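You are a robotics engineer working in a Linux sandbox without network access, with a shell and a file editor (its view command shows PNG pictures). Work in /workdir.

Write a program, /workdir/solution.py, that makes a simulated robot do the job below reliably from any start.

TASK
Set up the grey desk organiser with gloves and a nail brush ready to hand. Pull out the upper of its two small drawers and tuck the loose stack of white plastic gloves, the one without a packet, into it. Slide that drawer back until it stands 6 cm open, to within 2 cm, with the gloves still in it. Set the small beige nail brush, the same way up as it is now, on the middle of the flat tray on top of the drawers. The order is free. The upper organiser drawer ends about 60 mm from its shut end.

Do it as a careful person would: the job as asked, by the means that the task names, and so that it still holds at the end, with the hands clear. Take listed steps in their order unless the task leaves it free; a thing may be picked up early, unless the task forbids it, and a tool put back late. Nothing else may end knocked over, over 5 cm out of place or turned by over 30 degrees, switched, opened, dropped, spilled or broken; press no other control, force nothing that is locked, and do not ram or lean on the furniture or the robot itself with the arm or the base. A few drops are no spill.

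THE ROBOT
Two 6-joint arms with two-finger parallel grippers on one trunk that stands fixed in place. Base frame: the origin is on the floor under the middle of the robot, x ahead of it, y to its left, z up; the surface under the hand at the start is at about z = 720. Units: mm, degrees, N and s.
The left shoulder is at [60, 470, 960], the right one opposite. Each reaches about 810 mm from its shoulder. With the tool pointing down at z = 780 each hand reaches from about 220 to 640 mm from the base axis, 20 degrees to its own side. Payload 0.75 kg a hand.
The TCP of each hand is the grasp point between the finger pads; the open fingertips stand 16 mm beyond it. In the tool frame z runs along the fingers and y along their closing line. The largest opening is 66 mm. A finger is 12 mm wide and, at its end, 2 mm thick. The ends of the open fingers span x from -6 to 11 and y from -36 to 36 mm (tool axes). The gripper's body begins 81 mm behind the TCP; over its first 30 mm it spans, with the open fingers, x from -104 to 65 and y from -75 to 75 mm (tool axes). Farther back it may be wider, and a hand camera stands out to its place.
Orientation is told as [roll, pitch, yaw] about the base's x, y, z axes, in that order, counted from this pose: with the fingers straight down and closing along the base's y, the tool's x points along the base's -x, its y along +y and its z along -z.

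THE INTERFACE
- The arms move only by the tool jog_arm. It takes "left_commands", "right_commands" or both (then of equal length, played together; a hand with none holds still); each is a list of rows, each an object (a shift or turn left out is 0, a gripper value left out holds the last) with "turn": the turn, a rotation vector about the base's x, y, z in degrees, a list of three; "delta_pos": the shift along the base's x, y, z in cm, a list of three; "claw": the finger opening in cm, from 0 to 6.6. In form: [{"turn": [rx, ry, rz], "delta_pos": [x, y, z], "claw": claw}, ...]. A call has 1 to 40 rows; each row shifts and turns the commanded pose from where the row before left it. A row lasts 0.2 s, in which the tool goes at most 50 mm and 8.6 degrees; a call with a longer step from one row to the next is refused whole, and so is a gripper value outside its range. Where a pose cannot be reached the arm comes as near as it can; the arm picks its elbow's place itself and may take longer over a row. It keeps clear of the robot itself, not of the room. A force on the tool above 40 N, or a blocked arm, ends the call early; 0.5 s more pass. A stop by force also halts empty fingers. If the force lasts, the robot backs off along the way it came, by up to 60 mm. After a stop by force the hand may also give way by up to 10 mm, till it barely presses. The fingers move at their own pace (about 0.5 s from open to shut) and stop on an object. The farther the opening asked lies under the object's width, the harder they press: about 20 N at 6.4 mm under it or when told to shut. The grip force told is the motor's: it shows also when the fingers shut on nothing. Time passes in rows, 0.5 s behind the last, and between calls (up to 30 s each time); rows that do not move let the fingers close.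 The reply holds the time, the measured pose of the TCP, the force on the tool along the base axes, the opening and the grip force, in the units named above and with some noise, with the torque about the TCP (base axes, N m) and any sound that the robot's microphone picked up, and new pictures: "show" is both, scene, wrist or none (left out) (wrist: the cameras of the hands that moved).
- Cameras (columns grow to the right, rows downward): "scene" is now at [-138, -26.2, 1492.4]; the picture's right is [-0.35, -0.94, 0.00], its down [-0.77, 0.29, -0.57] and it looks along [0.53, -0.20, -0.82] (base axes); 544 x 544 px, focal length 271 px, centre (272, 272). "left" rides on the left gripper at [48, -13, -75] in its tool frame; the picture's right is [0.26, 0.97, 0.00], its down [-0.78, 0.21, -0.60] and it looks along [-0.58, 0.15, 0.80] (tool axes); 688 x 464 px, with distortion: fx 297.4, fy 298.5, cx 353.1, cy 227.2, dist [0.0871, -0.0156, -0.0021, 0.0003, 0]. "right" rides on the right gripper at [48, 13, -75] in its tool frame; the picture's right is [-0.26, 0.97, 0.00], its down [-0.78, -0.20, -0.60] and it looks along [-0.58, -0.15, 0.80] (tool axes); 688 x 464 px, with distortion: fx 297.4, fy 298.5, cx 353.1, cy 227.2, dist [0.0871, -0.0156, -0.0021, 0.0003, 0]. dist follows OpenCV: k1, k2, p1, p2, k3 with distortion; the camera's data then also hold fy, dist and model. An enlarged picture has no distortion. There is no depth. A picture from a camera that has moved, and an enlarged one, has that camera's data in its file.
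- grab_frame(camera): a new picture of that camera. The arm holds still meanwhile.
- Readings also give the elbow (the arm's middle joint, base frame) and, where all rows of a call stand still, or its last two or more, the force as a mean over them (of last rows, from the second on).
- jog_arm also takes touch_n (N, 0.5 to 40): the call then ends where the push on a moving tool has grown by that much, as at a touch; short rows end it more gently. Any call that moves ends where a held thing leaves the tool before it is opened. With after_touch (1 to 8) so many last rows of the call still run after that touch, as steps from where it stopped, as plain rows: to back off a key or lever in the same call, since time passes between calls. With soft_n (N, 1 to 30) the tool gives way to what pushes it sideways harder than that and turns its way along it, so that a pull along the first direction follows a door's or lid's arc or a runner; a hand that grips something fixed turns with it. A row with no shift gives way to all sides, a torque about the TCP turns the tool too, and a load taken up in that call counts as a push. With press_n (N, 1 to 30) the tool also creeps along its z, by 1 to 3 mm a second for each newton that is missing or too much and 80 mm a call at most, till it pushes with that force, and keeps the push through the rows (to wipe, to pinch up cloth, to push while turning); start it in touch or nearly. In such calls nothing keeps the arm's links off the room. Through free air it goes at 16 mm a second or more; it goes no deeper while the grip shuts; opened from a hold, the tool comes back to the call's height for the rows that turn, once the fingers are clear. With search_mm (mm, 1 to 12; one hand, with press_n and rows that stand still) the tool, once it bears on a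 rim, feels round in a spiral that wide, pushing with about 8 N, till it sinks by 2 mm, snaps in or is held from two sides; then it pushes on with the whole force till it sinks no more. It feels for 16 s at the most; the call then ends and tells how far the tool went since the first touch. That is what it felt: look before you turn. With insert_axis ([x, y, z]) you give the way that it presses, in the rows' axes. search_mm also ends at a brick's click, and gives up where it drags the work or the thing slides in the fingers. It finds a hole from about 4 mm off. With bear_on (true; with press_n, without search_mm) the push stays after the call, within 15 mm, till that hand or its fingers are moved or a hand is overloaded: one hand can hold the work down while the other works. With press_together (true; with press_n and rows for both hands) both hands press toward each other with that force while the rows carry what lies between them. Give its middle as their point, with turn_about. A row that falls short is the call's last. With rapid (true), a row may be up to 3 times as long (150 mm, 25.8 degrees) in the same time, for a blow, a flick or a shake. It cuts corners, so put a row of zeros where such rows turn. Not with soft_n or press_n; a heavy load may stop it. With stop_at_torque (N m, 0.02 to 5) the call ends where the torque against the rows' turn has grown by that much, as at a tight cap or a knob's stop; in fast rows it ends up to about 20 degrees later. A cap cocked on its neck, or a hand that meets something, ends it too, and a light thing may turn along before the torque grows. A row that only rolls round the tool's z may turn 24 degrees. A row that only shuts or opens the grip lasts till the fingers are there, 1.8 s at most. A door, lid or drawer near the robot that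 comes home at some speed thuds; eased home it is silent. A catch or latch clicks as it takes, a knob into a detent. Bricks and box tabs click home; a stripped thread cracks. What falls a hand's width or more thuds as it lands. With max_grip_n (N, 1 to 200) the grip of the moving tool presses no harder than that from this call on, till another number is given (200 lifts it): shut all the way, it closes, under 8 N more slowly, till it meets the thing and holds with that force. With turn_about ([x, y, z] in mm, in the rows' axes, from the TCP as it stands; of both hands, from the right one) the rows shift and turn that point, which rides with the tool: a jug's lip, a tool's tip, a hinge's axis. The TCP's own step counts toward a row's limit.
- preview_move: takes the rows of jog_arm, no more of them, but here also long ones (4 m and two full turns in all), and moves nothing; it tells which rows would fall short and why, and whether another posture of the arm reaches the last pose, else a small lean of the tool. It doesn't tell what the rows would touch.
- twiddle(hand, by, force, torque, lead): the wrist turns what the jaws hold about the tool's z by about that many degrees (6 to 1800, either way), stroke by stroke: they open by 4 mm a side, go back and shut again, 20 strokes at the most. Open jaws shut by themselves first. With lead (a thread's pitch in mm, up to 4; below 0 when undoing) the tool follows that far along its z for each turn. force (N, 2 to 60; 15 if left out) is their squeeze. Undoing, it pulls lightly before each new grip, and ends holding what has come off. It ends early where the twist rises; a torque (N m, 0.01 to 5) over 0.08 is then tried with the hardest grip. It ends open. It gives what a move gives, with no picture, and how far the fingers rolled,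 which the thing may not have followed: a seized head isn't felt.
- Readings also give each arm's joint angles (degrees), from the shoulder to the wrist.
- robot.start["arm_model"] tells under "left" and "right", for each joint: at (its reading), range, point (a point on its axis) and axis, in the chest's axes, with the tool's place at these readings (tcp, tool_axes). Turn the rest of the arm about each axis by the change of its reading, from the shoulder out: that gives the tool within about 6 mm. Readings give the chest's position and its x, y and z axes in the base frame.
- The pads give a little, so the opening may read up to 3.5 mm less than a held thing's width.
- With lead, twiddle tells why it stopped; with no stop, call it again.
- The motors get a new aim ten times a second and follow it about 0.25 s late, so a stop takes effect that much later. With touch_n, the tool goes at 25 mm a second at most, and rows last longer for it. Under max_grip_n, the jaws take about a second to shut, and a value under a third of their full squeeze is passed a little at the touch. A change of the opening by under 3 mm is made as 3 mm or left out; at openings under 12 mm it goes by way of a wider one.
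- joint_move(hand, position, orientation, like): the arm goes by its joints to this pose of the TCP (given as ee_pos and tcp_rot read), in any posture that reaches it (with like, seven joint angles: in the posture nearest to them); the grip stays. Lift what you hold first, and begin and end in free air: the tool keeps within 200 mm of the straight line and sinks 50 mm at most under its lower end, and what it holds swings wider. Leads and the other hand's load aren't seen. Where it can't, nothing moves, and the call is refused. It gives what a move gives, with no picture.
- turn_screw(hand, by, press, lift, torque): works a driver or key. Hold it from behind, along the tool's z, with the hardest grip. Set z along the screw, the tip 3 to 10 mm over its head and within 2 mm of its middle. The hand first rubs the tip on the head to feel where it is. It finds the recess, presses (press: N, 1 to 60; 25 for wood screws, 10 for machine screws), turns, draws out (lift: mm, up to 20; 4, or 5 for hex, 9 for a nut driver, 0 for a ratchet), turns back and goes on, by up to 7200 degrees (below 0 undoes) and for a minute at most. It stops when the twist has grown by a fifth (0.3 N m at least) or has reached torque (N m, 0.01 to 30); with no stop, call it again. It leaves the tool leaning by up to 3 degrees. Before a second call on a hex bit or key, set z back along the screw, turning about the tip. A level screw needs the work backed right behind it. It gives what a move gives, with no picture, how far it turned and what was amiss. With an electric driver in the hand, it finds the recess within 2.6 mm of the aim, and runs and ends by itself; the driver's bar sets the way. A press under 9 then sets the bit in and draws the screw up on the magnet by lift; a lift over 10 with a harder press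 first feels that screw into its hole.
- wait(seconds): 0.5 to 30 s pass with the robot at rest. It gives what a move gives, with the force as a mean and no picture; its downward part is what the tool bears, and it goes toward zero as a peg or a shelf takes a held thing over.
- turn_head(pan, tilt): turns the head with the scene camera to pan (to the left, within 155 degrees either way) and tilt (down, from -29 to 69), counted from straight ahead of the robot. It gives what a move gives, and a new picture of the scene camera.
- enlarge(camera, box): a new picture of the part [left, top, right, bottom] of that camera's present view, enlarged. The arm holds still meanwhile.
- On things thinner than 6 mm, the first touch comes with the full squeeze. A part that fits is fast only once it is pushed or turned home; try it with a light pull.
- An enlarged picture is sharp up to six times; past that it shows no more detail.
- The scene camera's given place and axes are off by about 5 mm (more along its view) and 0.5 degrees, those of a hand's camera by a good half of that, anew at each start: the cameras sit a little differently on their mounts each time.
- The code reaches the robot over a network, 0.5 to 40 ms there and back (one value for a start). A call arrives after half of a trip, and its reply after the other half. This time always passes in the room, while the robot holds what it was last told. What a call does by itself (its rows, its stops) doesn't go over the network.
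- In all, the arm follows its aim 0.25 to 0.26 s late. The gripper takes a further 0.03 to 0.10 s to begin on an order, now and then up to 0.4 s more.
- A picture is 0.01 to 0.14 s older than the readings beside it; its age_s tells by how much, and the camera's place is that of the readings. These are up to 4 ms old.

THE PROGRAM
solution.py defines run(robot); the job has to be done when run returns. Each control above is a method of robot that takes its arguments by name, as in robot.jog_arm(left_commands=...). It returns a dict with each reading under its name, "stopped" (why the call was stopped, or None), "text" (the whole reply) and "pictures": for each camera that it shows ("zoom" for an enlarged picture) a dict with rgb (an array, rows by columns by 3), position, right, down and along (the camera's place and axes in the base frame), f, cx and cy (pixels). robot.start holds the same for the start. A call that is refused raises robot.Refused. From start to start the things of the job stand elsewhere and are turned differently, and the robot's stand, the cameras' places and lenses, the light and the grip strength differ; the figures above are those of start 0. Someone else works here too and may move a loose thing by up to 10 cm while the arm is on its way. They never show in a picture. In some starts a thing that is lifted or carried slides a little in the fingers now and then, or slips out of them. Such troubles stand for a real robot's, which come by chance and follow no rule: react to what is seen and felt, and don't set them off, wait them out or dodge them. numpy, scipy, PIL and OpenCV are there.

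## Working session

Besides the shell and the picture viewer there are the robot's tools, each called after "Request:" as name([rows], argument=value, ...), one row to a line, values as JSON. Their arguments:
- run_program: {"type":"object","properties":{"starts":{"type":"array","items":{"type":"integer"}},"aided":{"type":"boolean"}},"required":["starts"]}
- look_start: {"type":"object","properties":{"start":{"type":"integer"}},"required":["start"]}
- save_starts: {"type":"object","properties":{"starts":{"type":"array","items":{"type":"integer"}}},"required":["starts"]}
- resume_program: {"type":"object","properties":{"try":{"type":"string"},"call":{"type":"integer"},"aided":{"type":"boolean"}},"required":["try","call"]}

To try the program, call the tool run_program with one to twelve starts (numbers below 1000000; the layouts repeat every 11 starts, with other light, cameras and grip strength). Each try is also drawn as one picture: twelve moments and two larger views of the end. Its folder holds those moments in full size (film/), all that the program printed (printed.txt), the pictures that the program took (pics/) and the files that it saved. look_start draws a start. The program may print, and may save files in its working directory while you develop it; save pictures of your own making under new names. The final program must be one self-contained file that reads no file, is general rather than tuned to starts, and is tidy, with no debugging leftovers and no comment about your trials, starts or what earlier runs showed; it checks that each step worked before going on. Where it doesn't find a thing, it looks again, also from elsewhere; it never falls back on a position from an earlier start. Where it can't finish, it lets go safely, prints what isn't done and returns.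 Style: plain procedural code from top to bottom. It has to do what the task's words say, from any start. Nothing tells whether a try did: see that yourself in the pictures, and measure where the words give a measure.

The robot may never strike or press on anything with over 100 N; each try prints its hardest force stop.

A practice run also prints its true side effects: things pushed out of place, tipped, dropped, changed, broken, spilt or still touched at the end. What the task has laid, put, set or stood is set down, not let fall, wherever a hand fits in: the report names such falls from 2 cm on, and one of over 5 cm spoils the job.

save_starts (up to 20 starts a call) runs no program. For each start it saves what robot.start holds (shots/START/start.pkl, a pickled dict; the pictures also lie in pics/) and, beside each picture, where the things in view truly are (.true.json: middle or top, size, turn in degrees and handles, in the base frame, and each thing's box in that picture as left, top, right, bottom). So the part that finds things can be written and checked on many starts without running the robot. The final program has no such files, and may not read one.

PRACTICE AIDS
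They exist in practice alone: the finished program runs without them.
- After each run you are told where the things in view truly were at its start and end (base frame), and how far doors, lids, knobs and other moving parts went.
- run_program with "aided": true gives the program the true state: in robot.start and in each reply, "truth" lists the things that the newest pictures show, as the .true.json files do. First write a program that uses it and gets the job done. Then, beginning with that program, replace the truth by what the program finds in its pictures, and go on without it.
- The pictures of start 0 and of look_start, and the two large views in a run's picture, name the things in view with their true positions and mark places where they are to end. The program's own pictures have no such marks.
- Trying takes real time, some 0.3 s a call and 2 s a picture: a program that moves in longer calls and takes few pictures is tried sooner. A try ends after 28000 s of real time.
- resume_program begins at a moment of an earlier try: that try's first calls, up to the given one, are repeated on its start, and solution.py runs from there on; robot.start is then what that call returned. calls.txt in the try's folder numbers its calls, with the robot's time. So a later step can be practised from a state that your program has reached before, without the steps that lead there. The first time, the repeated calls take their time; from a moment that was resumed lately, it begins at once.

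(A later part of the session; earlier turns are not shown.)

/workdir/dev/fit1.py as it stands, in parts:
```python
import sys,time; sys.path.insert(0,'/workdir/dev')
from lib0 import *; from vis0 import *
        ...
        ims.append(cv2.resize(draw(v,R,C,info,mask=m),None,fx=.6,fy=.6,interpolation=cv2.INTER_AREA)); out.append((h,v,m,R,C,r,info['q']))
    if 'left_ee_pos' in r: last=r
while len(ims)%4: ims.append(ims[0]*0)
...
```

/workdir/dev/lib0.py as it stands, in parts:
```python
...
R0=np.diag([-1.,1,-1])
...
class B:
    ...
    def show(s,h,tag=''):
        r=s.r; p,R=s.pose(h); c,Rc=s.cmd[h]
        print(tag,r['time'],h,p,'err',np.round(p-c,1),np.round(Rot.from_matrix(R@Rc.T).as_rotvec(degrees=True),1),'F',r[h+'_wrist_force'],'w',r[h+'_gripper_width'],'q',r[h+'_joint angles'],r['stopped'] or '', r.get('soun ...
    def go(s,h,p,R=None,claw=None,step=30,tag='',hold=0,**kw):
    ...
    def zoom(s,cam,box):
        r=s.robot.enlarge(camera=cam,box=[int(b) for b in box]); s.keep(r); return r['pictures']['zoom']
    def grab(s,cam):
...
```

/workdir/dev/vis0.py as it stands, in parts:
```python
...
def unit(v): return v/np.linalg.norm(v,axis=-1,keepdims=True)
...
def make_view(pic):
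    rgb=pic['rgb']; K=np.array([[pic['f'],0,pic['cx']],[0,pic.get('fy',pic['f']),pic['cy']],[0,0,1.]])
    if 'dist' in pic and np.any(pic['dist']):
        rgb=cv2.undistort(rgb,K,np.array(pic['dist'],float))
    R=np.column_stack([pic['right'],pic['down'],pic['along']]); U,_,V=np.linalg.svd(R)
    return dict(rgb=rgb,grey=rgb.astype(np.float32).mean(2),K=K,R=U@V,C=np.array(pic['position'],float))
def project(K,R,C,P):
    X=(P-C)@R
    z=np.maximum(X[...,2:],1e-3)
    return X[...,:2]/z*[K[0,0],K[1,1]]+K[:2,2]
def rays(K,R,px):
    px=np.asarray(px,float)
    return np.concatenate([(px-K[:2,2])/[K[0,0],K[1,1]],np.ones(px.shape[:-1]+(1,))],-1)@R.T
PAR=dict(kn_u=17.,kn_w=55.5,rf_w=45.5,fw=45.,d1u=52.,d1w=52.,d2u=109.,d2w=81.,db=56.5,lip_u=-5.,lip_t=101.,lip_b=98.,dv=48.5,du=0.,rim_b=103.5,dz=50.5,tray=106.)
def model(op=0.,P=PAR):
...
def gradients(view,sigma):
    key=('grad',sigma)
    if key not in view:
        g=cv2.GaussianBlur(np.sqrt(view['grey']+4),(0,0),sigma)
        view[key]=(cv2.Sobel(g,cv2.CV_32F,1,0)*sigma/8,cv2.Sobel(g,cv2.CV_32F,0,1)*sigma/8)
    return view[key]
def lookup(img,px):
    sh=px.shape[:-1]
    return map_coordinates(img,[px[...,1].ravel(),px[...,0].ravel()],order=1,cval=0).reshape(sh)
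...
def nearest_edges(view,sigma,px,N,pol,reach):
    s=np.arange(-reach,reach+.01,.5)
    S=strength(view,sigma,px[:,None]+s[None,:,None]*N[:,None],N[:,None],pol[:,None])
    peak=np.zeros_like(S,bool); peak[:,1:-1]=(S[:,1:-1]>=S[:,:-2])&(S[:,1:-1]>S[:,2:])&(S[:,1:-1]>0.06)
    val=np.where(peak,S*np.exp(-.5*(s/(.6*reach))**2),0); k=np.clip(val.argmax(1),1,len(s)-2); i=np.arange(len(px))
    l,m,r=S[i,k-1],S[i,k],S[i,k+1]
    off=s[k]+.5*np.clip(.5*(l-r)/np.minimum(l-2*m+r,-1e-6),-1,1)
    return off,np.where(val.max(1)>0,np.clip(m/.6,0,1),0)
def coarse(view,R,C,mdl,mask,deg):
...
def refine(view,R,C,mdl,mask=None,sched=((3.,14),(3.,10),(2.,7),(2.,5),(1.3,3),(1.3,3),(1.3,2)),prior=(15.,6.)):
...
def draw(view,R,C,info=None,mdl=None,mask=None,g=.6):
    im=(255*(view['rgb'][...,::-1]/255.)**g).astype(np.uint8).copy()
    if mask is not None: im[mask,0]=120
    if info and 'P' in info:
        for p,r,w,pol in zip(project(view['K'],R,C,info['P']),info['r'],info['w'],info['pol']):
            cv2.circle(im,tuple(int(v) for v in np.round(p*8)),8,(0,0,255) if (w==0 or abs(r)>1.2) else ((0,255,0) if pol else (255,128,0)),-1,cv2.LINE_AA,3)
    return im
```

View /tmp/m.png

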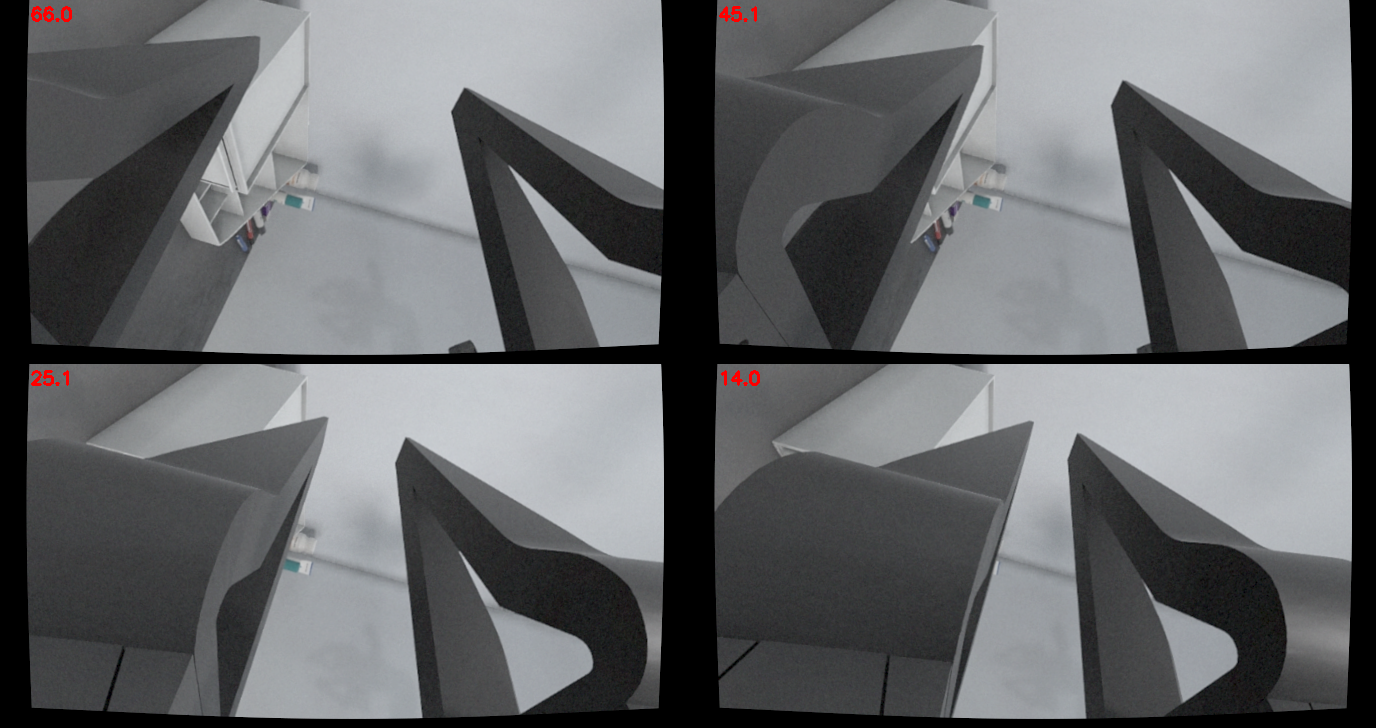

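```bash
cd /workdir; cat >> dev/vis0.py <<'E'
def mount(hand):
    s=1 if hand=='right' else -1
    along=unit(np.array([-0.5765,-s*0.1527,0.8027])); right=np.array([-s*0.256,0.9667,0]); right=unit(right-along*(right@along))
    return np.column_stack([right,np.cross(along,right),along]),np.array([48.,s*12.6,-74.8])
FP=dict(xa=6.,za=16.,xb=-5.,zb=16.,xf=-14.,th=2.,xo=14.,yo=18.)
def finger_points(width,g=FP):
    P=[];T=[];I=[]
    for s in(1,-1):
        y=width/2
        A=np.array([g['xa'],s*y,g['za']]);B=np.array([g['xb'],s*y,g['zb']]);F=np.array([g['xf'],s*y,-30]);A2=A+[0,s*g['th'],0];Q=np.array([g['xo'],s*(y+g['yo']),-15])
        for a,b,n,t0,t1 in((A,B,8,.2,.8),(B,F,20,.05,.95),(A2,Q,16,.05,.8)):
            t=np.linspace(t0,t1,n)[:,None]; P.append(a+t*(b-a)); T.append(np.tile(unit(b-a),(n,1))); I.append(np.tile([2,s*(y+3),-5],(n,1)))
    return np.vstack(P),np.vstack(T),np.vstack(I)
def finger_edges(view,Rm,Cm,width,sigma,reach,g=FP):
    K=view['K']; P,T,I=finger_points(width,g)
    px=project(K,Rm,Cm,P); d=project(K,Rm,Cm,P+T)-px; N=unit(np.c_[-d[:,1],d[:,0]])
    pol=-np.sign(((project(K,Rm,Cm,I)-px)*N).sum(1))
    off,w=nearest_edges(view,sigma,px,N,pol,reach)
    return P,N,(px*N).sum(1)+off,w
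def fit_mount(view,hand,width,g=FP):
    Rm,C0=mount(hand); K=view['K']; C=C0.copy()
    for sigma,reach in((2.,16),(2.,10),(2.,6),(1.3,4),(1.3,3)):
        P,N,tgt,w=finger_edges(view,Rm,C,width,sigma,reach,g)
        for it in range(4):
            res=lambda c:(project(K,Rm,c,P)*N).sum(1)-tgt
            r=res(C); J=np.stack([(res(C+e*1e-3)-r)/1e-3 for e in np.eye(3)],1); W=w/(1+(r/(reach/4))**2)
            C=C-np.linalg.solve(J.T@(J*W[:,None])+np.eye(3)/9,J.T@(W*r)+(C-C0)/9)
    return C,(P,N,tgt,w,res(C))
E
cat > /tmp/a.py <<'E'
import sys; sys.path.insert(0,'/workdir/dev')
from lib0 import *; from vis0 import *
from scipy.optimize import least_squares
np.set_printoptions(suppress=True,linewidth=200)
v,last=pickle.load(open('/tmp/f1.pkl','rb')); Rm,Cm=mount('left')
for px,y in(((465,188),33),((452,213),33),((507,450),33),((259,138),-33),((258,166),-33),((130,400),-33)):
    d=rays(v['K'],Rm,px); print((Cm+d*(y-Cm[1])/d[1]).round(1))
data=[]
for s in range(20):
    d=pickle.load(open(f'shots/{s}/start.pkl','rb'))
    for h in('left','right'): data.append(((s,h),make_view(d['pictures'][h]),66.))
for s in(0,11):
    for r in pickle.load(open(f'runs/008_start{s}/log.pkl','rb')):
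        if 'left_ee_pos' in r: last=r
        for h,pic in r.get('pictures',{}).items():
            if last[h+'_gripper_width']>20: data.append(((s,h),make_view(pic),last[h+'_gripper_width']))
keys=sorted(set(k for k,_,_ in data)); g=dict(FP); names=list(g)
for it in range(4):
    obs=[];Cs={}
    for k,v,w in data:
        C,o=fit_mount(v,k[1],w,g); obs.append(o); Cs.setdefault(k,[]).append(C)
    def res(x):
        gg=dict(zip(names,x)); out=[]
        for (k,v,w),(P,N,tgt,wt,r) in zip(data,obs):
            i=len(names)+3*keys.index(k); Rm,Cm=mount(k[1])
            out.append(((project(v['K'],Rm,Cm+x[i:i+3],finger_points(w,gg)[0])*N).sum(1)-tgt)*np.sqrt(wt))
        return np.concatenate(out+[x[len(names):]/3])
    x0=np.r_[[g[n] for n in names],np.concatenate([np.median(Cs[k],0)-mount(k[1])[1] for k in keys])]
    x=least_squares(res,x0,loss='cauchy',f_scale=1.0,max_nfev=8).x
    g=dict(zip(names,x.round(2))); print({k:float(v) for k,v in g.items()},np.median(np.abs(res(x))))
off=x[len(names):].reshape(-1,3); print(off.mean(0),off.std(0))
for k in((0,'left'),(0,'right'),(11,'left'),(11,'right')): print(k,(np.array(Cs[k])-mount(k[1])[1]).round(1).T)
E
python3 /tmp/a.py
```

```text
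[12.8 33.   7.3]
[ 3.4 33.   6.8]
[ -9.9  33.  -54.6]
[  7.5 -33.   18.5]
[ -3.3 -33.   20.2]
[ -6.8 -33.  -54.2]
{'xa': 6.5, 'za': 18.61, 'xb': -3.9, 'zb': 19.37, 'xf': -13.92, 'th': -1.09, 'xo': 13.31, 'yo': 14.8} 0.16034018394042499
{'xa': 8.68, 'za': 14.74, 'xb': -1.03, 'zb': 14.79, 'xf': -10.39, 'th': 1.15, 'xo': 15.01, 'yo': 12.76} 0.2585539857176087
{'xa': 9.58, 'za': 13.91, 'xb': -0.16, 'zb': 14.02, 'xf': -9.3, 'th': 1.0, 'xo': 15.72, 'yo': 12.7} 0.2736757965847091
{'xa': 9.49, 'za': 14.02, 'xb': -0.23, 'zb': 14.1, 'xf': -9.38, 'th': 1.0, 'xo': 15.66, 'yo': 12.7} 0.2750374293807738
[ 0.1462608   0.09980137 -0.69501022] [2.82318193 1.58423869 2.85059938]
(0, 'left') [[-1.6 -1.5 -1.6 -1.6 -1.6 -1.6 -1.8 -1.8]
 [-1.7 -1.8 -1.7 -1.7 -1.7 -1.8 -1.8 -1.8]
 [ 2.3  2.   2.4  2.4  2.4  2.3  2.6  2.6]]
(0, 'right') [[ 2.9  3.8  3.8  2.4  3.8  3.9  3.8  3.9  3.9  3.9  3.9  3.9  3.8  3.7  3.9  3.8  3.6  0.6  0.6  3.8]
 [ 0.   0.4  0.3 -0.1  0.4  0.5  0.4  0.5  0.5  0.4  0.4  0.4  0.5  0.5  0.4  0.5  0.4 -2.6 -2.6  0.4]
 [-1.2  0.5  0.5 -2.9  0.5  0.3  0.5  0.2  0.2  0.3  0.2  0.2  0.3  0.5  0.2  0.5  0.7  7.4  7.4  0.5]]
(11, 'left') [[ 0.2  0.5 -0.4  0.3  0.5 -0.2 -0.3 -0.3]
 [-0.4 -0.8  0.2 -0.6 -0.9 -0.1 -0.4 -0.7]
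 [ 0.3 -0.9  2.2  0.3  0.   1.4  1.5  1.1]]
(11, 'right') [[ 4.1  4.   4.2  4.2  4.1  4.1  4.   4.2  4.2  4.2  4.3  4.3  3.9  3.8  4.3  3.8  3.4  0.9  0.9  4. ]
 [ 0.3  0.3  0.4  0.3  0.3  0.3  0.3  0.3  0.4  0.3  0.3  0.3  0.4  0.3  0.3  0.4  0.2 -2.6 -2.6  0.3]
 [-5.1 -5.5 -5.9 -5.5 -5.5 -5.6 -5.7 -5.2 -6.  -5.9 -5.8 -6.  -5.4 -5.3 -6.1 -5.  -4.4  1.2  1.2 -5.9]]
```

```bash
cd /workdir; cat >> dev/vis0.py <<'E'
FP.update(xa=9.5,za=14.,xb=-.2,zb=14.1,xf=-9.4,th=1.,xo=15.7,yo=12.7)
def finger_mask(view,hand,Cm,width,grow=4):
    m=np.zeros(view['grey'].shape,np.uint8); Rm=mount(hand)[0]
    for s in(1,-1):
        for part in (((9.5,0,14),(9.5,1.5,14),(-.2,0,14),(-.2,1.5,14),(-16,0,-60),(-16,32,-60),(25,32,-60),(25,0,-60)),((22,0,-22),(22,32,-22),(36,0,-45),(36,32,-45),(10,0,-70),(10,32,-70))):
            pts=np.array(part,float); pts[:,1]=s*(pts[:,1]+width/2)
            cv2.fillConvexPoly(m,cv2.convexHull(np.clip(project(view['K'],Rm,Cm,pts),-4000,4000).astype(np.int32)),1)
    m[view['grey']==0]=1
    return cv2.dilate(m,np.ones((2*grow+1,)*2,np.uint8))>0
E
cat > dev/fit1.py <<'E'
import sys,time; sys.path.insert(0,'/workdir/dev')
from lib0 import *; from vis0 import *
from scipy.optimize import least_squares
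np.set_printoptions(suppress=True,linewidth=200)
O=np.array([458,-163,720.]); D=[]
offs={(0,'left'):(-1.6,-1.7,2.4),(0,'right'):(3.85,.4,.35),(11,'left'):(0.1,-.5,.8),(11,'right'):(4.15,.3,-5.6)}
for s in (0,11):
  for r in pickle.load(open(f'runs/008_start{s}/log.pkl','rb')):
    if 'left_ee_pos' in r: last=r
    for h,pic in r.get('pictures',{}).items():
        w=last[h+'_gripper_width']
        if w<60: continue
        v=make_view(pic); Cm=mount(h)[1]+offs[s,h]; m=finger_mask(v,h,Cm,w)
        D.append([s,h,v,m,Cm,coarse(v,v['R'],v['C']-O,model(),m,8),v['C']-O])
g=dict(PAR); names=['kn_u','kn_w','rf_w','fw','d1u','d1w','d2u','d2w','db','du']
for it in range(4):
    mdl=model(0,g); obs=[]
    for d in D:
        R,C,info=refine(d[2],d[5],d[6],mdl,d[3]); d[5],d[6]=R,C
        if info['q']>.6 and info['n']>150: obs.append((d,info))
    def res(x):
        E=model(0,{**g,**dict(zip(names,x))})[1]; out=[]
        for k,(d,i) in enumerate(obs):
            y=x[len(names)+6*k:][:6]; P=E[i['idx'],0]+i['t'][:,None]*(E[i['idx'],1]-E[i['idx'],0])
            out.append(((project(d[2]['K'],Rot.from_rotvec(y[3:],degrees=True).as_matrix()@d[5],d[6]+y[:3],P)*i['N']).sum(1)-i['tgt'])*np.sqrt(i['w']))
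        return np.concatenate(out)
    x=least_squares(res,np.r_[[g[n] for n in names],np.zeros(6*len(obs))],loss='cauchy',max_nfev=6).x
    g.update(zip(names,x)); print(len(obs),{k:round(float(g[k]),1) for k in names})
ims=[]
for s,h,v,m,Cm,R,C in D:
    R,C,info=refine(v,R,C,model(0,g),m); Rm,C0=mount(h)
    Rr=v['R']@Rm.T; pr=v['C']-Rr@C0; Rt=R@Rm.T; pt=C+O-Rt@Cm
    print(s,h[0],'q %.2f %.2f n %d'%(info['q'],info.get('qs',0),info['n']),'rot',Rot.from_matrix(Rt@Rr.T).as_rotvec(degrees=True).round(1),'tcp',(pt-pr).round(1))
    if s==0: ims.append(draw(v,R,C,info,mask=m))
cv2.imwrite('/tmp/m.png',np.vstack([np.hstack([ims[i] for i in k]) for k in ((0,5),(9,10))]))
E
python3 dev/fit1.py
```

```text
23 {'kn_u': 17.5, 'kn_w': 55.9, 'rf_w': 44.7, 'fw': 44.1, 'd1u': 52.3, 'd1w': 52.8, 'd2u': 108.3, 'd2w': 82.3, 'db': 56.7, 'du': -0.8}
25 {'kn_u': 23.0, 'kn_w': 57.0, 'rf_w': 44.3, 'fw': 43.5, 'd1u': 52.5, 'd1w': 53.3, 'd2u': 107.6, 'd2w': 83.1, 'db': 56.6, 'du': -1.2}
25 {'kn_u': 27.5, 'kn_w': 58.2, 'rf_w': 44.2, 'fw': 43.2, 'd1u': 52.1, 'd1w': 54.0, 'd2u': 106.1, 'd2w': 84.7, 'db': 56.1, 'du': -1.0}
25 {'kn_u': 34.6, 'kn_w': 61.0, 'rf_w': 44.7, 'fw': 43.1, 'd1u': 51.9, 'd1w': 54.3, 'd2u': 105.6, 'd2w': 85.4, 'db': 56.0, 'du': -1.0}
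0 r q 0.97 1.00 n 178 rot [-3.5  0.1  1.3] tcp [ 2.7 -6.5 -2.9]
0 r q 0.96 1.00 n 204 rot [-3.3  0.1  1.5] tcp [ 2.3 -4.7 -5.2]
0 r q 0.96 1.00 n 224 rot [-3.2 -0.2  1.4] tcp [ 4.2 -5.7 -2.5]
0 r q 0.92 0.86 n 193 rot [-3.3 -0.1  1.2] tcp [-1.3 -5.2 -3.4]
0 r q 0.87 1.00 n 183 rot [-3.1 -0.5  1. ] tcp [ 3.4 -7.8 -0.6]
0 r q 0.79 0.96 n 197 rot [1.1 2.7 4.3] tcp [  5.  -12.5  -6.7]
0 r q 0.73 0.62 n 242 rot [-2.6  4.   1.9] tcp [7.4 2.4 0.4]
0 r q 0.90 0.79 n 96 rot [-3.6  0.9  1.9] tcp [ -0.5  11.2 -11.8]
0 r q 0.95 1.00 n 233 rot [-1.1  1.4  3.4] tcp [ 0.7 11.6 -8.8]
0 r q 0.76 1.00 n 243 rot [-1.   0.4  3.4] tcp [-3.4  8.7 -9.5]
0 r q 0.74 1.00 n 195 rot [-1.2  0.3  3.1] tcp [ -2.3  10.3 -10. ]
0 r q 0.93 1.00 n 189 rot [-1.6  1.2  3.1] tcp [  0.7  10.4 -10.2]
0 r q 0.65 0.87 n 79 rot [-3.3  3.5 -0. ] tcp [-9.1 15.8 11. ]
0 r q 0.79 0.74 n 84 rot [-1.8 -0.5  2.3] tcp [-7.6 12.9 -8.2]
0 r q 1.00 1.00 n 50 rot [-2.9  2.2  0.7] tcp [-2.5  1.8 -2.4]
0 l q 0.87 0.93 n 130 rot [-0.5 -3.1 -4.4] tcp [ 8.7 -1.9  6.8]
0 l q 0.65 0.93 n 161 rot [-2.7 -4.1 -4.3] tcp [-8.3  4.9  8. ]
0 l q 0.66 0.89 n 165 rot [-3.3 -3.7 -5.3] tcp [-11.7   0.6   8.2]
0 l q 0.74 1.00 n 124 rot [ 1.7 -5.2 -2.8] tcp [-35.2  -7.6  30.3]
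0 l q 0.57 0.47 n 115 rot [ 2.6 -3.5 -3.3] tcp [ 3.5 -8.3 19.5]
11 r q 0.98 1.00 n 170 rot [-3.8 -0.   1.6] tcp [ 2.7 -7.1 -2.6]
11 r q 0.76 0.53 n 198 rot [-4.3  3.2  0.5] tcp [11.8 -1.2  4.9]
11 r q 0.95 1.00 n 205 rot [-3.6 -0.4  1.4] tcp [ 4.2 -5.5 -2.7]
11 r q 0.94 0.97 n 189 rot [-3.6 -0.1  1.6] tcp [-0.9 -5.8 -3.1]
11 r q 0.94 0.97 n 177 rot [-3.5 -0.2  1.3] tcp [ 4.4 -8.8 -0.8]
11 r q 0.78 0.96 n 190 rot [0.2 1.9 4.4] tcp [  3.1 -11.4  -6.1]
11 r q 0.65 0.42 n 231 rot [-3.1  5.4  1.8] tcp [10.7  1.8  3.7]
11 r q 0.93 0.86 n 94 rot [-2.6  1.1  2.8] tcp [  3.1  13.5 -15.5]
11 r q 0.91 0.98 n 226 rot [-1.5  1.5  3.4] tcp [ 0.4 11.2 -8.8]
11 r q 0.72 1.00 n 244 rot [-1.3  0.7  3.4] tcp [-3.4  7.2 -8.6]
11 r q 0.62 0.49 n 243 rot [0.3 3.1 5. ] tcp [-11.6   5.3   3. ]
11 r q 0.90 1.00 n 182 rot [-2.   1.4  3. ] tcp [  0.3   9.7 -10.3]
11 r q 0.81 0.81 n 81 rot [-2.4  1.9  3.2] tcp [ 1.2 19.1 -7.9]
11 r q 0.87 0.71 n 84 rot [-1.4  2.8  3.3] tcp [ 1.4 18.9 -7.2]
11 r q 0.92 0.94 n 49 rot [-3.2  2.   1. ] tcp [-5.2  0.7 -1.3]
11 l q 0.85 0.96 n 131 rot [ 0.2 -5.1 -2. ] tcp [ -5.8 -13.2   0.2]
11 l q 0.65 0.93 n 161 rot [-3.  -3.6 -4.3] tcp [-7.8  5.9  9. ]
11 l q 0.65 0.86 n 161 rot [-3.1 -3.4 -5. ] tcp [-11.8   1.1   9.1]
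11 l q 0.66 0.93 n 128 rot [ 2.  -4.8 -2.8] tcp [-36.2  -1.   33. ]
11 l q 0.56 0.40 n 115 rot [ 4.7 -4.5 -0.9] tcp [-17.7 -19.   29.6]
```

View /tmp/m.png

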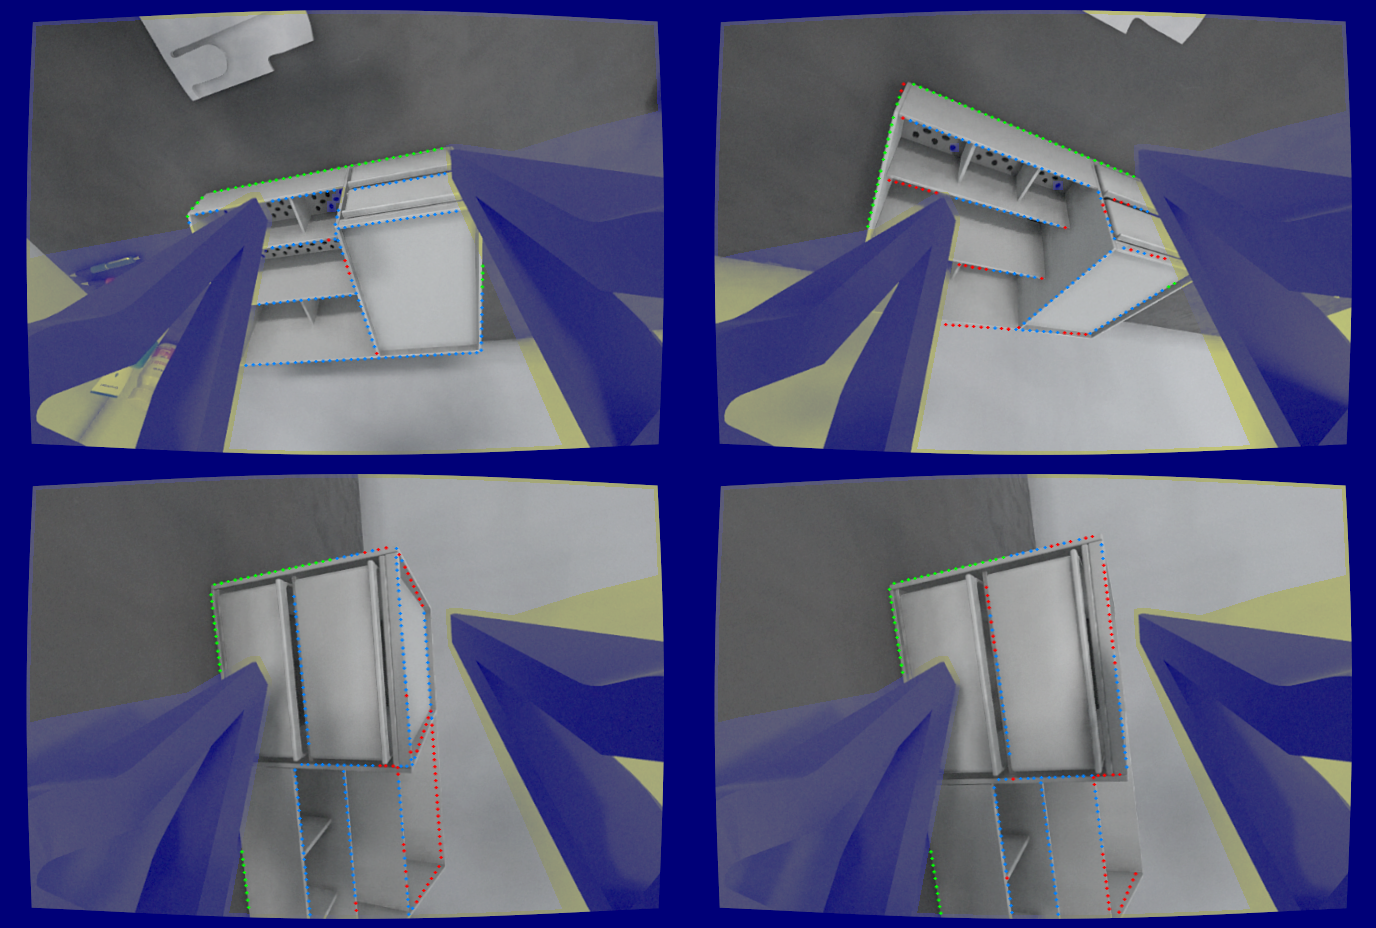

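```bash
cd /workdir; cat > dev/vis1.py <<'E'
from vis0 import *
PAR=dict(rf_w=45.,kn_u=17.5,kn_w=55.7,fw=44.,d1u=52.,d1w=53.,d2u=108.,d2w=82.,db=56.5,lip_u=-5.,lip_t=101.,lip_b=98.,dv=48.,lv=48.,du=0.,rim_b=103.5,dz=50.5,tray=106.,t=3.,dt=100.5,sub=39.,s1=-113.,s2=-171.,tt=2.)
def model(op=0.,g=PAR):
    t=g['t']; o=g['du']-op; dv=g['dv']; dz=g['dz']; tt=g['tt']
    B=[(0,184,-55,-55+t,0,113),(0,184,55-t,55,0,113),(184-t,184,-231,55,0,113),(0,184,-231,55,0,3),
       (0,184,-53,53,g['rim_b'],g['tray']),(0,t,-53,53,g['tray']-1,113),(0,tt,-230,-54,0,g['fw']),
       (g['d1u'],g['d1u']+tt,-229,-54,0,g['d1w']),(g['d2u'],g['d2u']+tt,-229,-54,0,g['d2w']),
       (1,g['d1u'],g['s1']-tt/2,g['s1']+tt/2,0,g['sub']),(1,g['d1u'],g['s2']-tt/2,g['s2']+tt/2,0,g['sub']),
       (o,o+2,-dv,dv,g['db'],g['dt']),(o,o+176,-dv,2-dv,g['db'],g['dt']),(o,o+176,dv-2,dv,g['db'],g['dt']),(o,o+176,-dv,dv,g['db'],58),
       (g['du'],176,-dv,dv,g['db']-dz,g['dt']-dz),
       (g['lip_u']-op,o+1,-g['lv'],g['lv'],g['lip_b'],g['lip_t']),(g['lip_u'],g['du']+1,-g['lv'],g['lv'],g['lip_b']-dz,g['lip_t']-dz)]
    S=[b+(b[5],) for b in B]+[(0,g['kn_u'],-231,-231+t,0,g['rf_w'],g['kn_w']),(g['kn_u'],184,-231,-231+t,0,g['kn_w'],113)]
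    u0,u1,v0,v1,w0,wa,wb=np.array(S,float).T
    sl=(wb-wa)/(u1-u0); z=0*sl
    normals=np.tile(np.array([(-1,0,0),(1,0,0),(0,-1,0),(0,1,0),(0,0,-1),(0,0,1.)]),(len(S),1,1)); normals[:,5,0]=-sl
    offs=np.c_[-u0,u1,-v0,v1,-w0,wa-sl*u0]
    V=np.stack([np.c_[u,v,w] for u,top in((u0,wa),(u1,wb)) for v in(v0,v1) for w in(w0,top)],1)
    pairs=[(i,i|b) for i in range(8) for b in(1,2,4) if not i&b]
    return normals,offs,V[:,pairs].reshape(-1,2,3)
def cast(mdl,C,D):
    normals,offs,_=mdl
    den=(D@normals.reshape(-1,3).T).reshape(len(D),-1,6); den=np.where(np.abs(den)<1e-9,1e-9,den)
    t=(offs-normals@C)/den
    ent=np.where(den<0,t,-np.inf); near=ent.max(2); far=np.where(den>0,t,np.inf).min(2)
    near=np.where((near<far)&(near>0),near,np.inf); k=near.argmin(1); i=np.arange(len(D))
    return near[i,k],ent[i,k].argmax(1)
def shade(mdl,C,D):
    t,face=cast(mdl,C,D); free=np.isinf(t)
    u,v,w=(C+D*np.where(free,-C[2]/np.minimum(D[:,2],-1e-3),t)[:,None]).T
    b=np.where(face==5,1.,.72)
    b[(v<-54.9)&(v>-230)&(u>1)&(u<183)&(face!=5)]=.6
    b[(v<-54.9)&(w<4)&(face==5)]=.35
    b[(np.abs(v)<46.1)&(u<1)&(w<59)&(w>57)&(face==5)]=.7
    b[(np.abs(v)<52.5)&(u>1)&(w<104)]=.25
    return np.where(free,np.where((u<205)&(np.abs(v)<700),0.,np.nan),b)
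def samples(view,R,C,mdl,mask=None,spacing=7):
    E=mdl[2]; K=view['K']; H,W=view['grey'].shape
    L=np.linalg.norm(E[:,1]-E[:,0],axis=1); mid=np.linalg.norm(E.mean(1)-C,axis=1)
    n=np.where(L>8,np.ceil(np.linalg.norm(np.cross(E[:,1]-E[:,0],unit(E.mean(1)-C)),axis=1)*K[0,0]/mid/spacing),0).astype(int)
    idx=np.repeat(np.arange(len(E)),n); t=np.concatenate([(np.arange(k)+.5)/max(k,1) for k in n])
    P=E[idx,0]+t[:,None]*(E[idx,1]-E[idx,0]); px=project(K,R,C,P)
    ok=((P-C)@R[:,2]>20)&(px[:,0]>6)&(px[:,0]<W-7)&(px[:,1]>6)&(px[:,1]<H-7)
    if mask is not None: ok[ok]=~mask[px[ok,1].astype(int),px[ok,0].astype(int)]
    if ok.any(): ok[ok]=cast(mdl,C,unit(P[ok]-C))[0]>np.linalg.norm(P[ok]-C,axis=1)-.3
    P,px,idx,t=P[ok],px[ok],idx[ok],t[ok]
    if not len(P): return P,px,t,idx,t
    d=project(K,R,C,P+unit(E[idx,1]-E[idx,0]))-px; N=unit(np.c_[-d[:,1],d[:,0]])
    off=np.maximum(.6*K[0,0]/np.linalg.norm(P-C,axis=1),.8)[:,None]*N
    a,b=(shade(mdl,C,unit(rays(K,R,px+s*off))) for s in(1,-1))
    c=a-b; ok=(np.abs(c)>.2)|(np.isnan(a)!=np.isnan(b))
    ok[ok]=np.isin(np.arange(ok.sum()),np.unique(np.c_[np.round(px[ok]/3),np.round(np.abs(N[ok,0])*4),np.sign(np.nan_to_num(c[ok])*N[ok].sum(1))],axis=0,return_index=True)[1])
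    return P[ok],N[ok],np.nan_to_num(c[ok]),idx[ok],t[ok]
def strength(view,sigma,px,N,c):
    gx,gy=gradients(view,sigma); a,b=lookup(gx,px),lookup(gy,px)
    along=a*N[...,0]+b*N[...,1]; across=np.abs(b*N[...,0]-a*N[...,1])
    return np.where(c==0,np.abs(along),along*np.sign(c))-1.5*across
import vis0; vis0.strength=strength
def cap(c): return .12+np.abs(c)**2*1.2
def score(view,sigma,px,N,c,mask):
    S=np.clip(strength(view,sigma,px,N,c),0,cap(c))
    out=(px[...,0]<0)|(px[...,1]<0)|(px[...,0]>=mask.shape[1])|(px[...,1]>=mask.shape[0])
    out|=mask[np.clip(px[...,1],0,mask.shape[0]-1).astype(int),np.clip(px[...,0],0,mask.shape[1]-1).astype(int)]
    return np.where(out,.25*cap(c),S).sum(-1)/cap(c).sum(-1)
def search(view,R,C,mdl,mask,deg,mm,keep=4,seed=0):
    """cross-entropy search over 6 dof; returns candidates"""
    K=view['K']; P,N,c,idx,t=samples(view,R,C,mdl,mask,12)
    if len(P)<10: return [(R,C)]
    rng=np.random.default_rng(seed); M=P.mean(0); 
    # parameters: image shift+roll (rotation about camera), orbit about the model's middle (2), zoom
    def poses(G):
        Ro=Rot.from_rotvec(G[:,3:4]*R[:,0]+G[:,4:5]*R[:,1],degrees=True).as_matrix()
        return Ro@R@Rot.from_rotvec(G[:,:3],degrees=True).as_matrix(),M+(Ro@(C-M))*(1+G[:,5:6]/np.linalg.norm(C-M))
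    def ev(G,sigma):
        Rs,Cs=poses(G); X=(P[None]-Cs[:,None])@Rs
        return score(view,sigma,X[...,:2]/np.maximum(X[...,2:],1)*[K[0,0],K[1,1]]+K[:2,2],N[None],c[None],mask)
    ang=np.degrees(mm/np.linalg.norm(C-M)); span=deg+ang
    a=np.arange(-span,span+.01,.9); G=np.zeros((len(a)**2*3,6)); G[:,:3]=np.stack(np.meshgrid(a,a,[-deg/2,0,deg/2]),-1).reshape(-1,3)
    s=ev(G,3.5); sd=np.array([.6,.6,deg/3,ang/2,ang/2,mm/2])
    for sigma,k in((3.5,1),(3.5,.7),(2.,.5),(2.,.35),(2.,.2)):
        top=G[np.argsort(-s)[:25]]; G=np.vstack([top,np.repeat(top,20,0)+rng.normal(size=(500,6))*sd*k]); s=ev(G,sigma)
    order=np.argsort(-s); out=[order[0]]
    for i in order[:120]:
        if len(out)<keep and all(np.abs((G[i]-G[j])/sd).max()>.7 for j in out): out.append(i)
    return list(zip(*poses(G[out])))
def refine(view,R,C,mdl,mask,sched=((2.,7),(2.,5),(1.3,4),(1.3,3),(1.3,2)),prior=(15.,6.)):
    K=view['K']; R0,C0=R,C
    for k,(sigma,reach) in enumerate(sched):
        if k%2==0: P,N,c,idx,t=samples(view,R,C,mdl,mask)
        if len(P)<15: return R,C,dict(q=0,n=len(P),s=0)
        px=project(K,R,C,P); off,w=nearest_edges(view,sigma,px,N,c,reach); tgt=(px*N).sum(1)+off
        w=w*(.3+np.abs(c))
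        for it in range(3):
            def res(x): return (project(K,Rot.from_rotvec(x[3:],degrees=True).as_matrix()@R,C+x[:3],P)*N).sum(1)-tgt
            r=res(np.zeros(6)); J=np.stack([(res(e*1e-3)-r)/1e-3 for e in np.eye(6)],1)
            W=w/(1+(r/(reach/3))**2)/(reach/2)**2
            pr=1/np.repeat(prior,3)**2; d0=np.r_[C-C0,Rot.from_matrix(R@R0.T).as_rotvec(degrees=True)]
            Hs=J.T@(J*W[:,None])+np.diag(pr)
            x=-np.linalg.solve(Hs,J.T@(W*r)+pr*d0)
            R=Rot.from_rotvec(x[3:],degrees=True).as_matrix()@R; C=C+x[:3]
    r=res(np.zeros(6)); good=(w>0)&(np.abs(r)<1.2)
    return R,C,dict(q=good.mean(),s=score(view,1.3,project(K,R,C,P),N,c,mask),n=len(P),P=P,N=N,pol=c,idx=idx,t=t,r=r,w=w,tgt=tgt,cov=np.linalg.inv(Hs))
def fit(view,R,C,mdl,mask,deg=6,mm=14):
    return max((refine(view,r,c,mdl,mask) for r,c in search(view,R,C,mdl,mask,deg,mm)),key=lambda o:o[2]['s'])
E
cat > dev/fit1.py <<'E'
import sys,time; sys.path.insert(0,'/workdir/dev')
from lib0 import *; from vis1 import *
from scipy.optimize import least_squares
np.set_printoptions(suppress=True,linewidth=200)
O=np.array([458,-163,720.]); D=[]; t0=time.time()
offs={(0,'left'):(-1.6,-1.7,2.4),(0,'right'):(3.85,.4,.35),(11,'left'):(0.1,-.5,.8),(11,'right'):(4.15,.3,-5.6)}
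for run,s in (('008_start0',0),('008_start11',11),('005_start0',0)):
  for r in pickle.load(open(f'runs/{run}/log.pkl','rb')):
    if 'left_ee_pos' in r: last=r
    for h,pic in r.get('pictures',{}).items():
        if h=='zoom': continue
        w=last[h+'_gripper_width']
        if w<60: continue
        v=make_view(pic); Cm=mount(h)[1]+offs[s,h]; m=finger_mask(v,h,Cm,w)
        D.append([s,h,v,m,Cm,*fit(v,v['R'],v['C']-O,model(),m)[:2]])
print((time.time()-t0)/len(D))
g=dict(PAR); names=list(g); g0=np.array([g[n] for n in names])
for it in range(4):
    mdl=model(0,g); obs=[]
    for d in D:
        R,C,info=refine(d[2],d[5],d[6],mdl,d[3]); d[5],d[6]=R,C
        if info['q']>.55 and info['n']>100: obs.append((d,info))
    def res(x):
        E=model(0,{**g,**dict(zip(names,x))})[2]; out=[]
        for k,(d,i) in enumerate(obs):
            y=x[len(names)+6*k:][:6]; P=E[i['idx'],0]+i['t'][:,None]*(E[i['idx'],1]-E[i['idx'],0])
            out.append(((project(d[2]['K'],Rot.from_rotvec(y[3:],degrees=True).as_matrix()@d[5],d[6]+y[:3],P)*i['N']).sum(1)-i['tgt'])*np.sqrt(i['w']))
        return np.concatenate(out+[(x[:len(names)]-g0)*.3])
    x=least_squares(res,np.r_[[g[n] for n in names],np.zeros(6*len(obs))],loss='cauchy',max_nfev=6).x
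    g.update(zip(names,x)); print(len(obs),{k:round(float(g[k]),1) for k in names})
ims=[]
for s,h,v,m,Cm,R,C in D:
    R,C,info=fit(v,v['R'],v['C']-O,model(0,g),m); Rm,C0=mount(h)
    Rr=v['R']@Rm.T; pr=v['C']-Rr@C0; Rt=R@Rm.T; pt=C+O-Rt@Cm
    print(s,h[0],'q %.2f %.2f n %d'%(info['q'],info['s'],info['n']),'rot',Rot.from_matrix(Rt@Rr.T).as_rotvec(degrees=True).round(1),'tcp',(pt-pr).round(1))
    if s==0: ims.append(draw(v,R,C,info))
cv2.imwrite('/tmp/m.png',np.vstack([np.hstack([ims[i] for i in k]) for k in ((5,16),(9,10))]))
E
python3 dev/fit1.py
```

```text
0.45534809069199994
34 {'rf_w': 45.3, 'kn_u': 17.8, 'kn_w': 55.2, 'fw': 43.2, 'd1u': 51.4, 'd1w': 53.7, 'd2u': 108.1, 'd2w': 82.6, 'db': 56.6, 'lip_u': -5.8, 'lip_t': 101.5, 'lip_b': 100.1, 'dv': 48.4, 'lv': 48.6, 'du': -0.2, 'rim_b': 104.1, 'dz': 50.7, 'tray': 106.0, 't': 2.9, 'dt': 100.6, 'sub': 40.7, 's1': -113.3, 's2': -172.2, 'tt': 3.6}
38 {'rf_w': 45.8, 'kn_u': 17.9, 'kn_w': 55.0, 'fw': 42.9, 'd1u': 50.5, 'd1w': 54.5, 'd2u': 107.5, 'd2w': 83.1, 'db': 56.9, 'lip_u': -6.4, 'lip_t': 101.8, 'lip_b': 100.9, 'dv': 48.4, 'lv': 48.2, 'du': -0.4, 'rim_b': 104.5, 'dz': 50.7, 'tray': 106.7, 't': 2.8, 'dt': 100.3, 'sub': 41.5, 's1': -113.6, 's2': -172.3, 'tt': 4.0}
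39 {'rf_w': 45.7, 'kn_u': 17.7, 'kn_w': 54.8, 'fw': 42.9, 'd1u': 50.3, 'd1w': 54.7, 'd2u': 107.4, 'd2w': 83.2, 'db': 57.2, 'lip_u': -6.9, 'lip_t': 102.0, 'lip_b': 101.9, 'dv': 48.3, 'lv': 47.8, 'du': -0.6, 'rim_b': 104.7, 'dz': 50.7, 'tray': 107.3, 't': 2.9, 'dt': 99.1, 'sub': 41.6, 's1': -113.6, 's2': -172.2, 'tt': 4.0}
38 {'rf_w': 45.6, 'kn_u': 17.5, 'kn_w': 54.6, 'fw': 43.0, 'd1u': 50.2, 'd1w': 54.7, 'd2u': 107.4, 'd2w': 83.2, 'db': 57.3, 'lip_u': -6.8, 'lip_t': 102.3, 'lip_b': 101.5, 'dv': 48.3, 'lv': 47.5, 'du': -0.6, 'rim_b': 104.9, 'dz': 50.5, 'tray': 108.2, 't': 2.9, 'dt': 98.7, 'sub': 41.6, 's1': -113.5, 's2': -172.1, 'tt': 3.9}
0 r q 0.64 0.73 n 397 rot [-3.   1.4  1.3] tcp [ 6.9 -7.4  2.5]
0 r q 0.78 0.82 n 411 rot [-3.3  1.1  1.4] tcp [ 4.9 -4.3 -1.6]
0 r q 0.78 0.83 n 469 rot [-3.2  0.8  1.3] tcp [ 6.  -5.3  0.2]
0 r q 0.65 0.79 n 455 rot [-3.   1.9  1.4] tcp [ 5.4 -5.6  1.3]
0 r q 0.52 0.58 n 384 rot [-2.6  2.2  1. ] tcp [10.3 -8.2  8.7]
0 r q 0.75 0.82 n 409 rot [-2.   2.4  2.5] tcp [ 1.6 -1.8 -3. ]
0 r q 0.80 0.82 n 551 rot [-2.7  1.6  2.6] tcp [ 2.1  0.7 -5.6]
0 r q 0.74 0.67 n 204 rot [-1.8  1.3  3. ] tcp [-0.9 -4.7 -4.7]
0 r q 0.84 0.86 n 511 rot [-1.1  2.5  3.3] tcp [ 3.1 11.8 -6.1]
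0 r q 0.68 0.81 n 606 rot [-1.6  2.6  2.4] tcp [ 1.9 11.9 -7.7]
0 r q 0.67 0.83 n 593 rot [-1.3  2.9  2.2] tcp [ 2.5 12.6 -7.3]
0 r q 0.85 0.85 n 378 rot [-1.7  2.4  2.9] tcp [ 3.3 11.2 -7.2]
0 r q 0.85 0.88 n 194 rot [-2.   2.1  2.5] tcp [-0.8 12.1 -7.2]
0 r q 0.53 0.81 n 218 rot [-2.9  3.1  1.2] tcp [-0.2 16.1 -6.1]
0 r q 0.89 0.87 n 84 rot [-2.5  1.6  1. ] tcp [  0.6  -0.7 -10. ]
0 l q 0.53 0.57 n 219 rot [-0.  -3.9 -3.3] tcp [ 2.4 -7.4  4.5]
0 l q 0.65 0.73 n 279 rot [ 0.1 -4.9 -3. ] tcp [ -9.4 -12.5   5.2]
0 l q 0.59 0.62 n 241 rot [-0.4 -4.3 -4. ] tcp [-15.1 -15.3   6.2]
0 l q 0.61 0.73 n 232 rot [-0.5 -4.7 -3.6] tcp [-24.2 -17.6  12.7]
0 l q 0.58 0.67 n 198 rot [ 2.4 -4.7 -1.3] tcp [-14.1  -9.1  15.2]
11 r q 0.71 0.72 n 404 rot [-3.4  1.3  1.7] tcp [ 6.4 -8.2  2.6]
11 r q 0.76 0.79 n 418 rot [-3.7  0.8  1.5] tcp [ 5.2 -4.5 -1.2]
11 r q 0.76 0.83 n 437 rot [-3.6  0.7  1.5] tcp [ 6.1 -5.6  0.3]
11 r q 0.66 0.78 n 425 rot [-3.3  1.8  1.8] tcp [ 5.5 -6.2  1.6]
11 r q 0.60 0.64 n 391 rot [-3.4  1.   1.2] tcp [ 7.2 -8.3  4.3]
11 r q 0.76 0.83 n 399 rot [-2.2  2.1  2.8] tcp [ 1.9 -2.9 -2.8]
11 r q 0.78 0.80 n 537 rot [-3.1  1.8  2.8] tcp [ 2.5 -0.8 -5.1]
11 r q 0.62 0.69 n 188 rot [-0.9  1.   3.4] tcp [ 1.1 -2.8 -7.9]
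11 r q 0.79 0.86 n 492 rot [-1.6  2.7  3.5] tcp [ 3.  11.3 -5.8]
11 r q 0.68 0.81 n 638 rot [-2.   2.9  2.4] tcp [ 1.8 10.6 -6.7]
11 r q 0.61 0.79 n 594 rot [-2.   3.4  2.3] tcp [ 1.9 11.8 -6.8]
11 r q 0.76 0.83 n 362 rot [-2.2  2.5  3. ] tcp [ 3.  10.2 -7.2]
11 r q 0.75 0.88 n 195 rot [-1.7  1.6  3. ] tcp [-0.8  9.6 -7.2]
11 r q 0.46 0.75 n 206 rot [-1.2  3.5  3.2] tcp [ 1.7 10.7 -5.7]
11 r q 0.85 0.87 n 92 rot [-2.8  1.6  1.3] tcp [ 0.5 -1.6 -8.5]
11 l q 0.54 0.53 n 226 rot [-0.  -3.6 -2.9] tcp [ 3.5 -8.1  5.9]
11 l q 0.62 0.68 n 280 rot [-0.1 -4.3 -2.9] tcp [ -9.  -12.2   6.3]
11 l q 0.57 0.61 n 251 rot [-0.1 -4.1 -3.8] tcp [-15.  -14.8   6.9]
11 l q 0.63 0.73 n 250 rot [-0.4 -4.5 -3.5] tcp [-25.2 -13.   13.5]
11 l q 0.57 0.62 n 209 rot [ 2.2 -4.3 -1.1] tcp [-14.2  -8.9  15.4]
0 l q 0.70 0.83 n 177 rot [ 2.1 -5.  -1.3] tcp [-9.7 -4.1 -6.4]
0 l q 0.77 0.87 n 124 rot [ 3.8 -4.3 -1.1] tcp [-14.7  -3.  -10.5]
0 r q 0.52 0.77 n 444 rot [-1.1 -2.6  0.2] tcp [13.5  5.4 11.3]
0 r q 0.66 0.80 n 507 rot [-2.9  1.4  1.7] tcp [ 2.7 -4.9  1.5]
```

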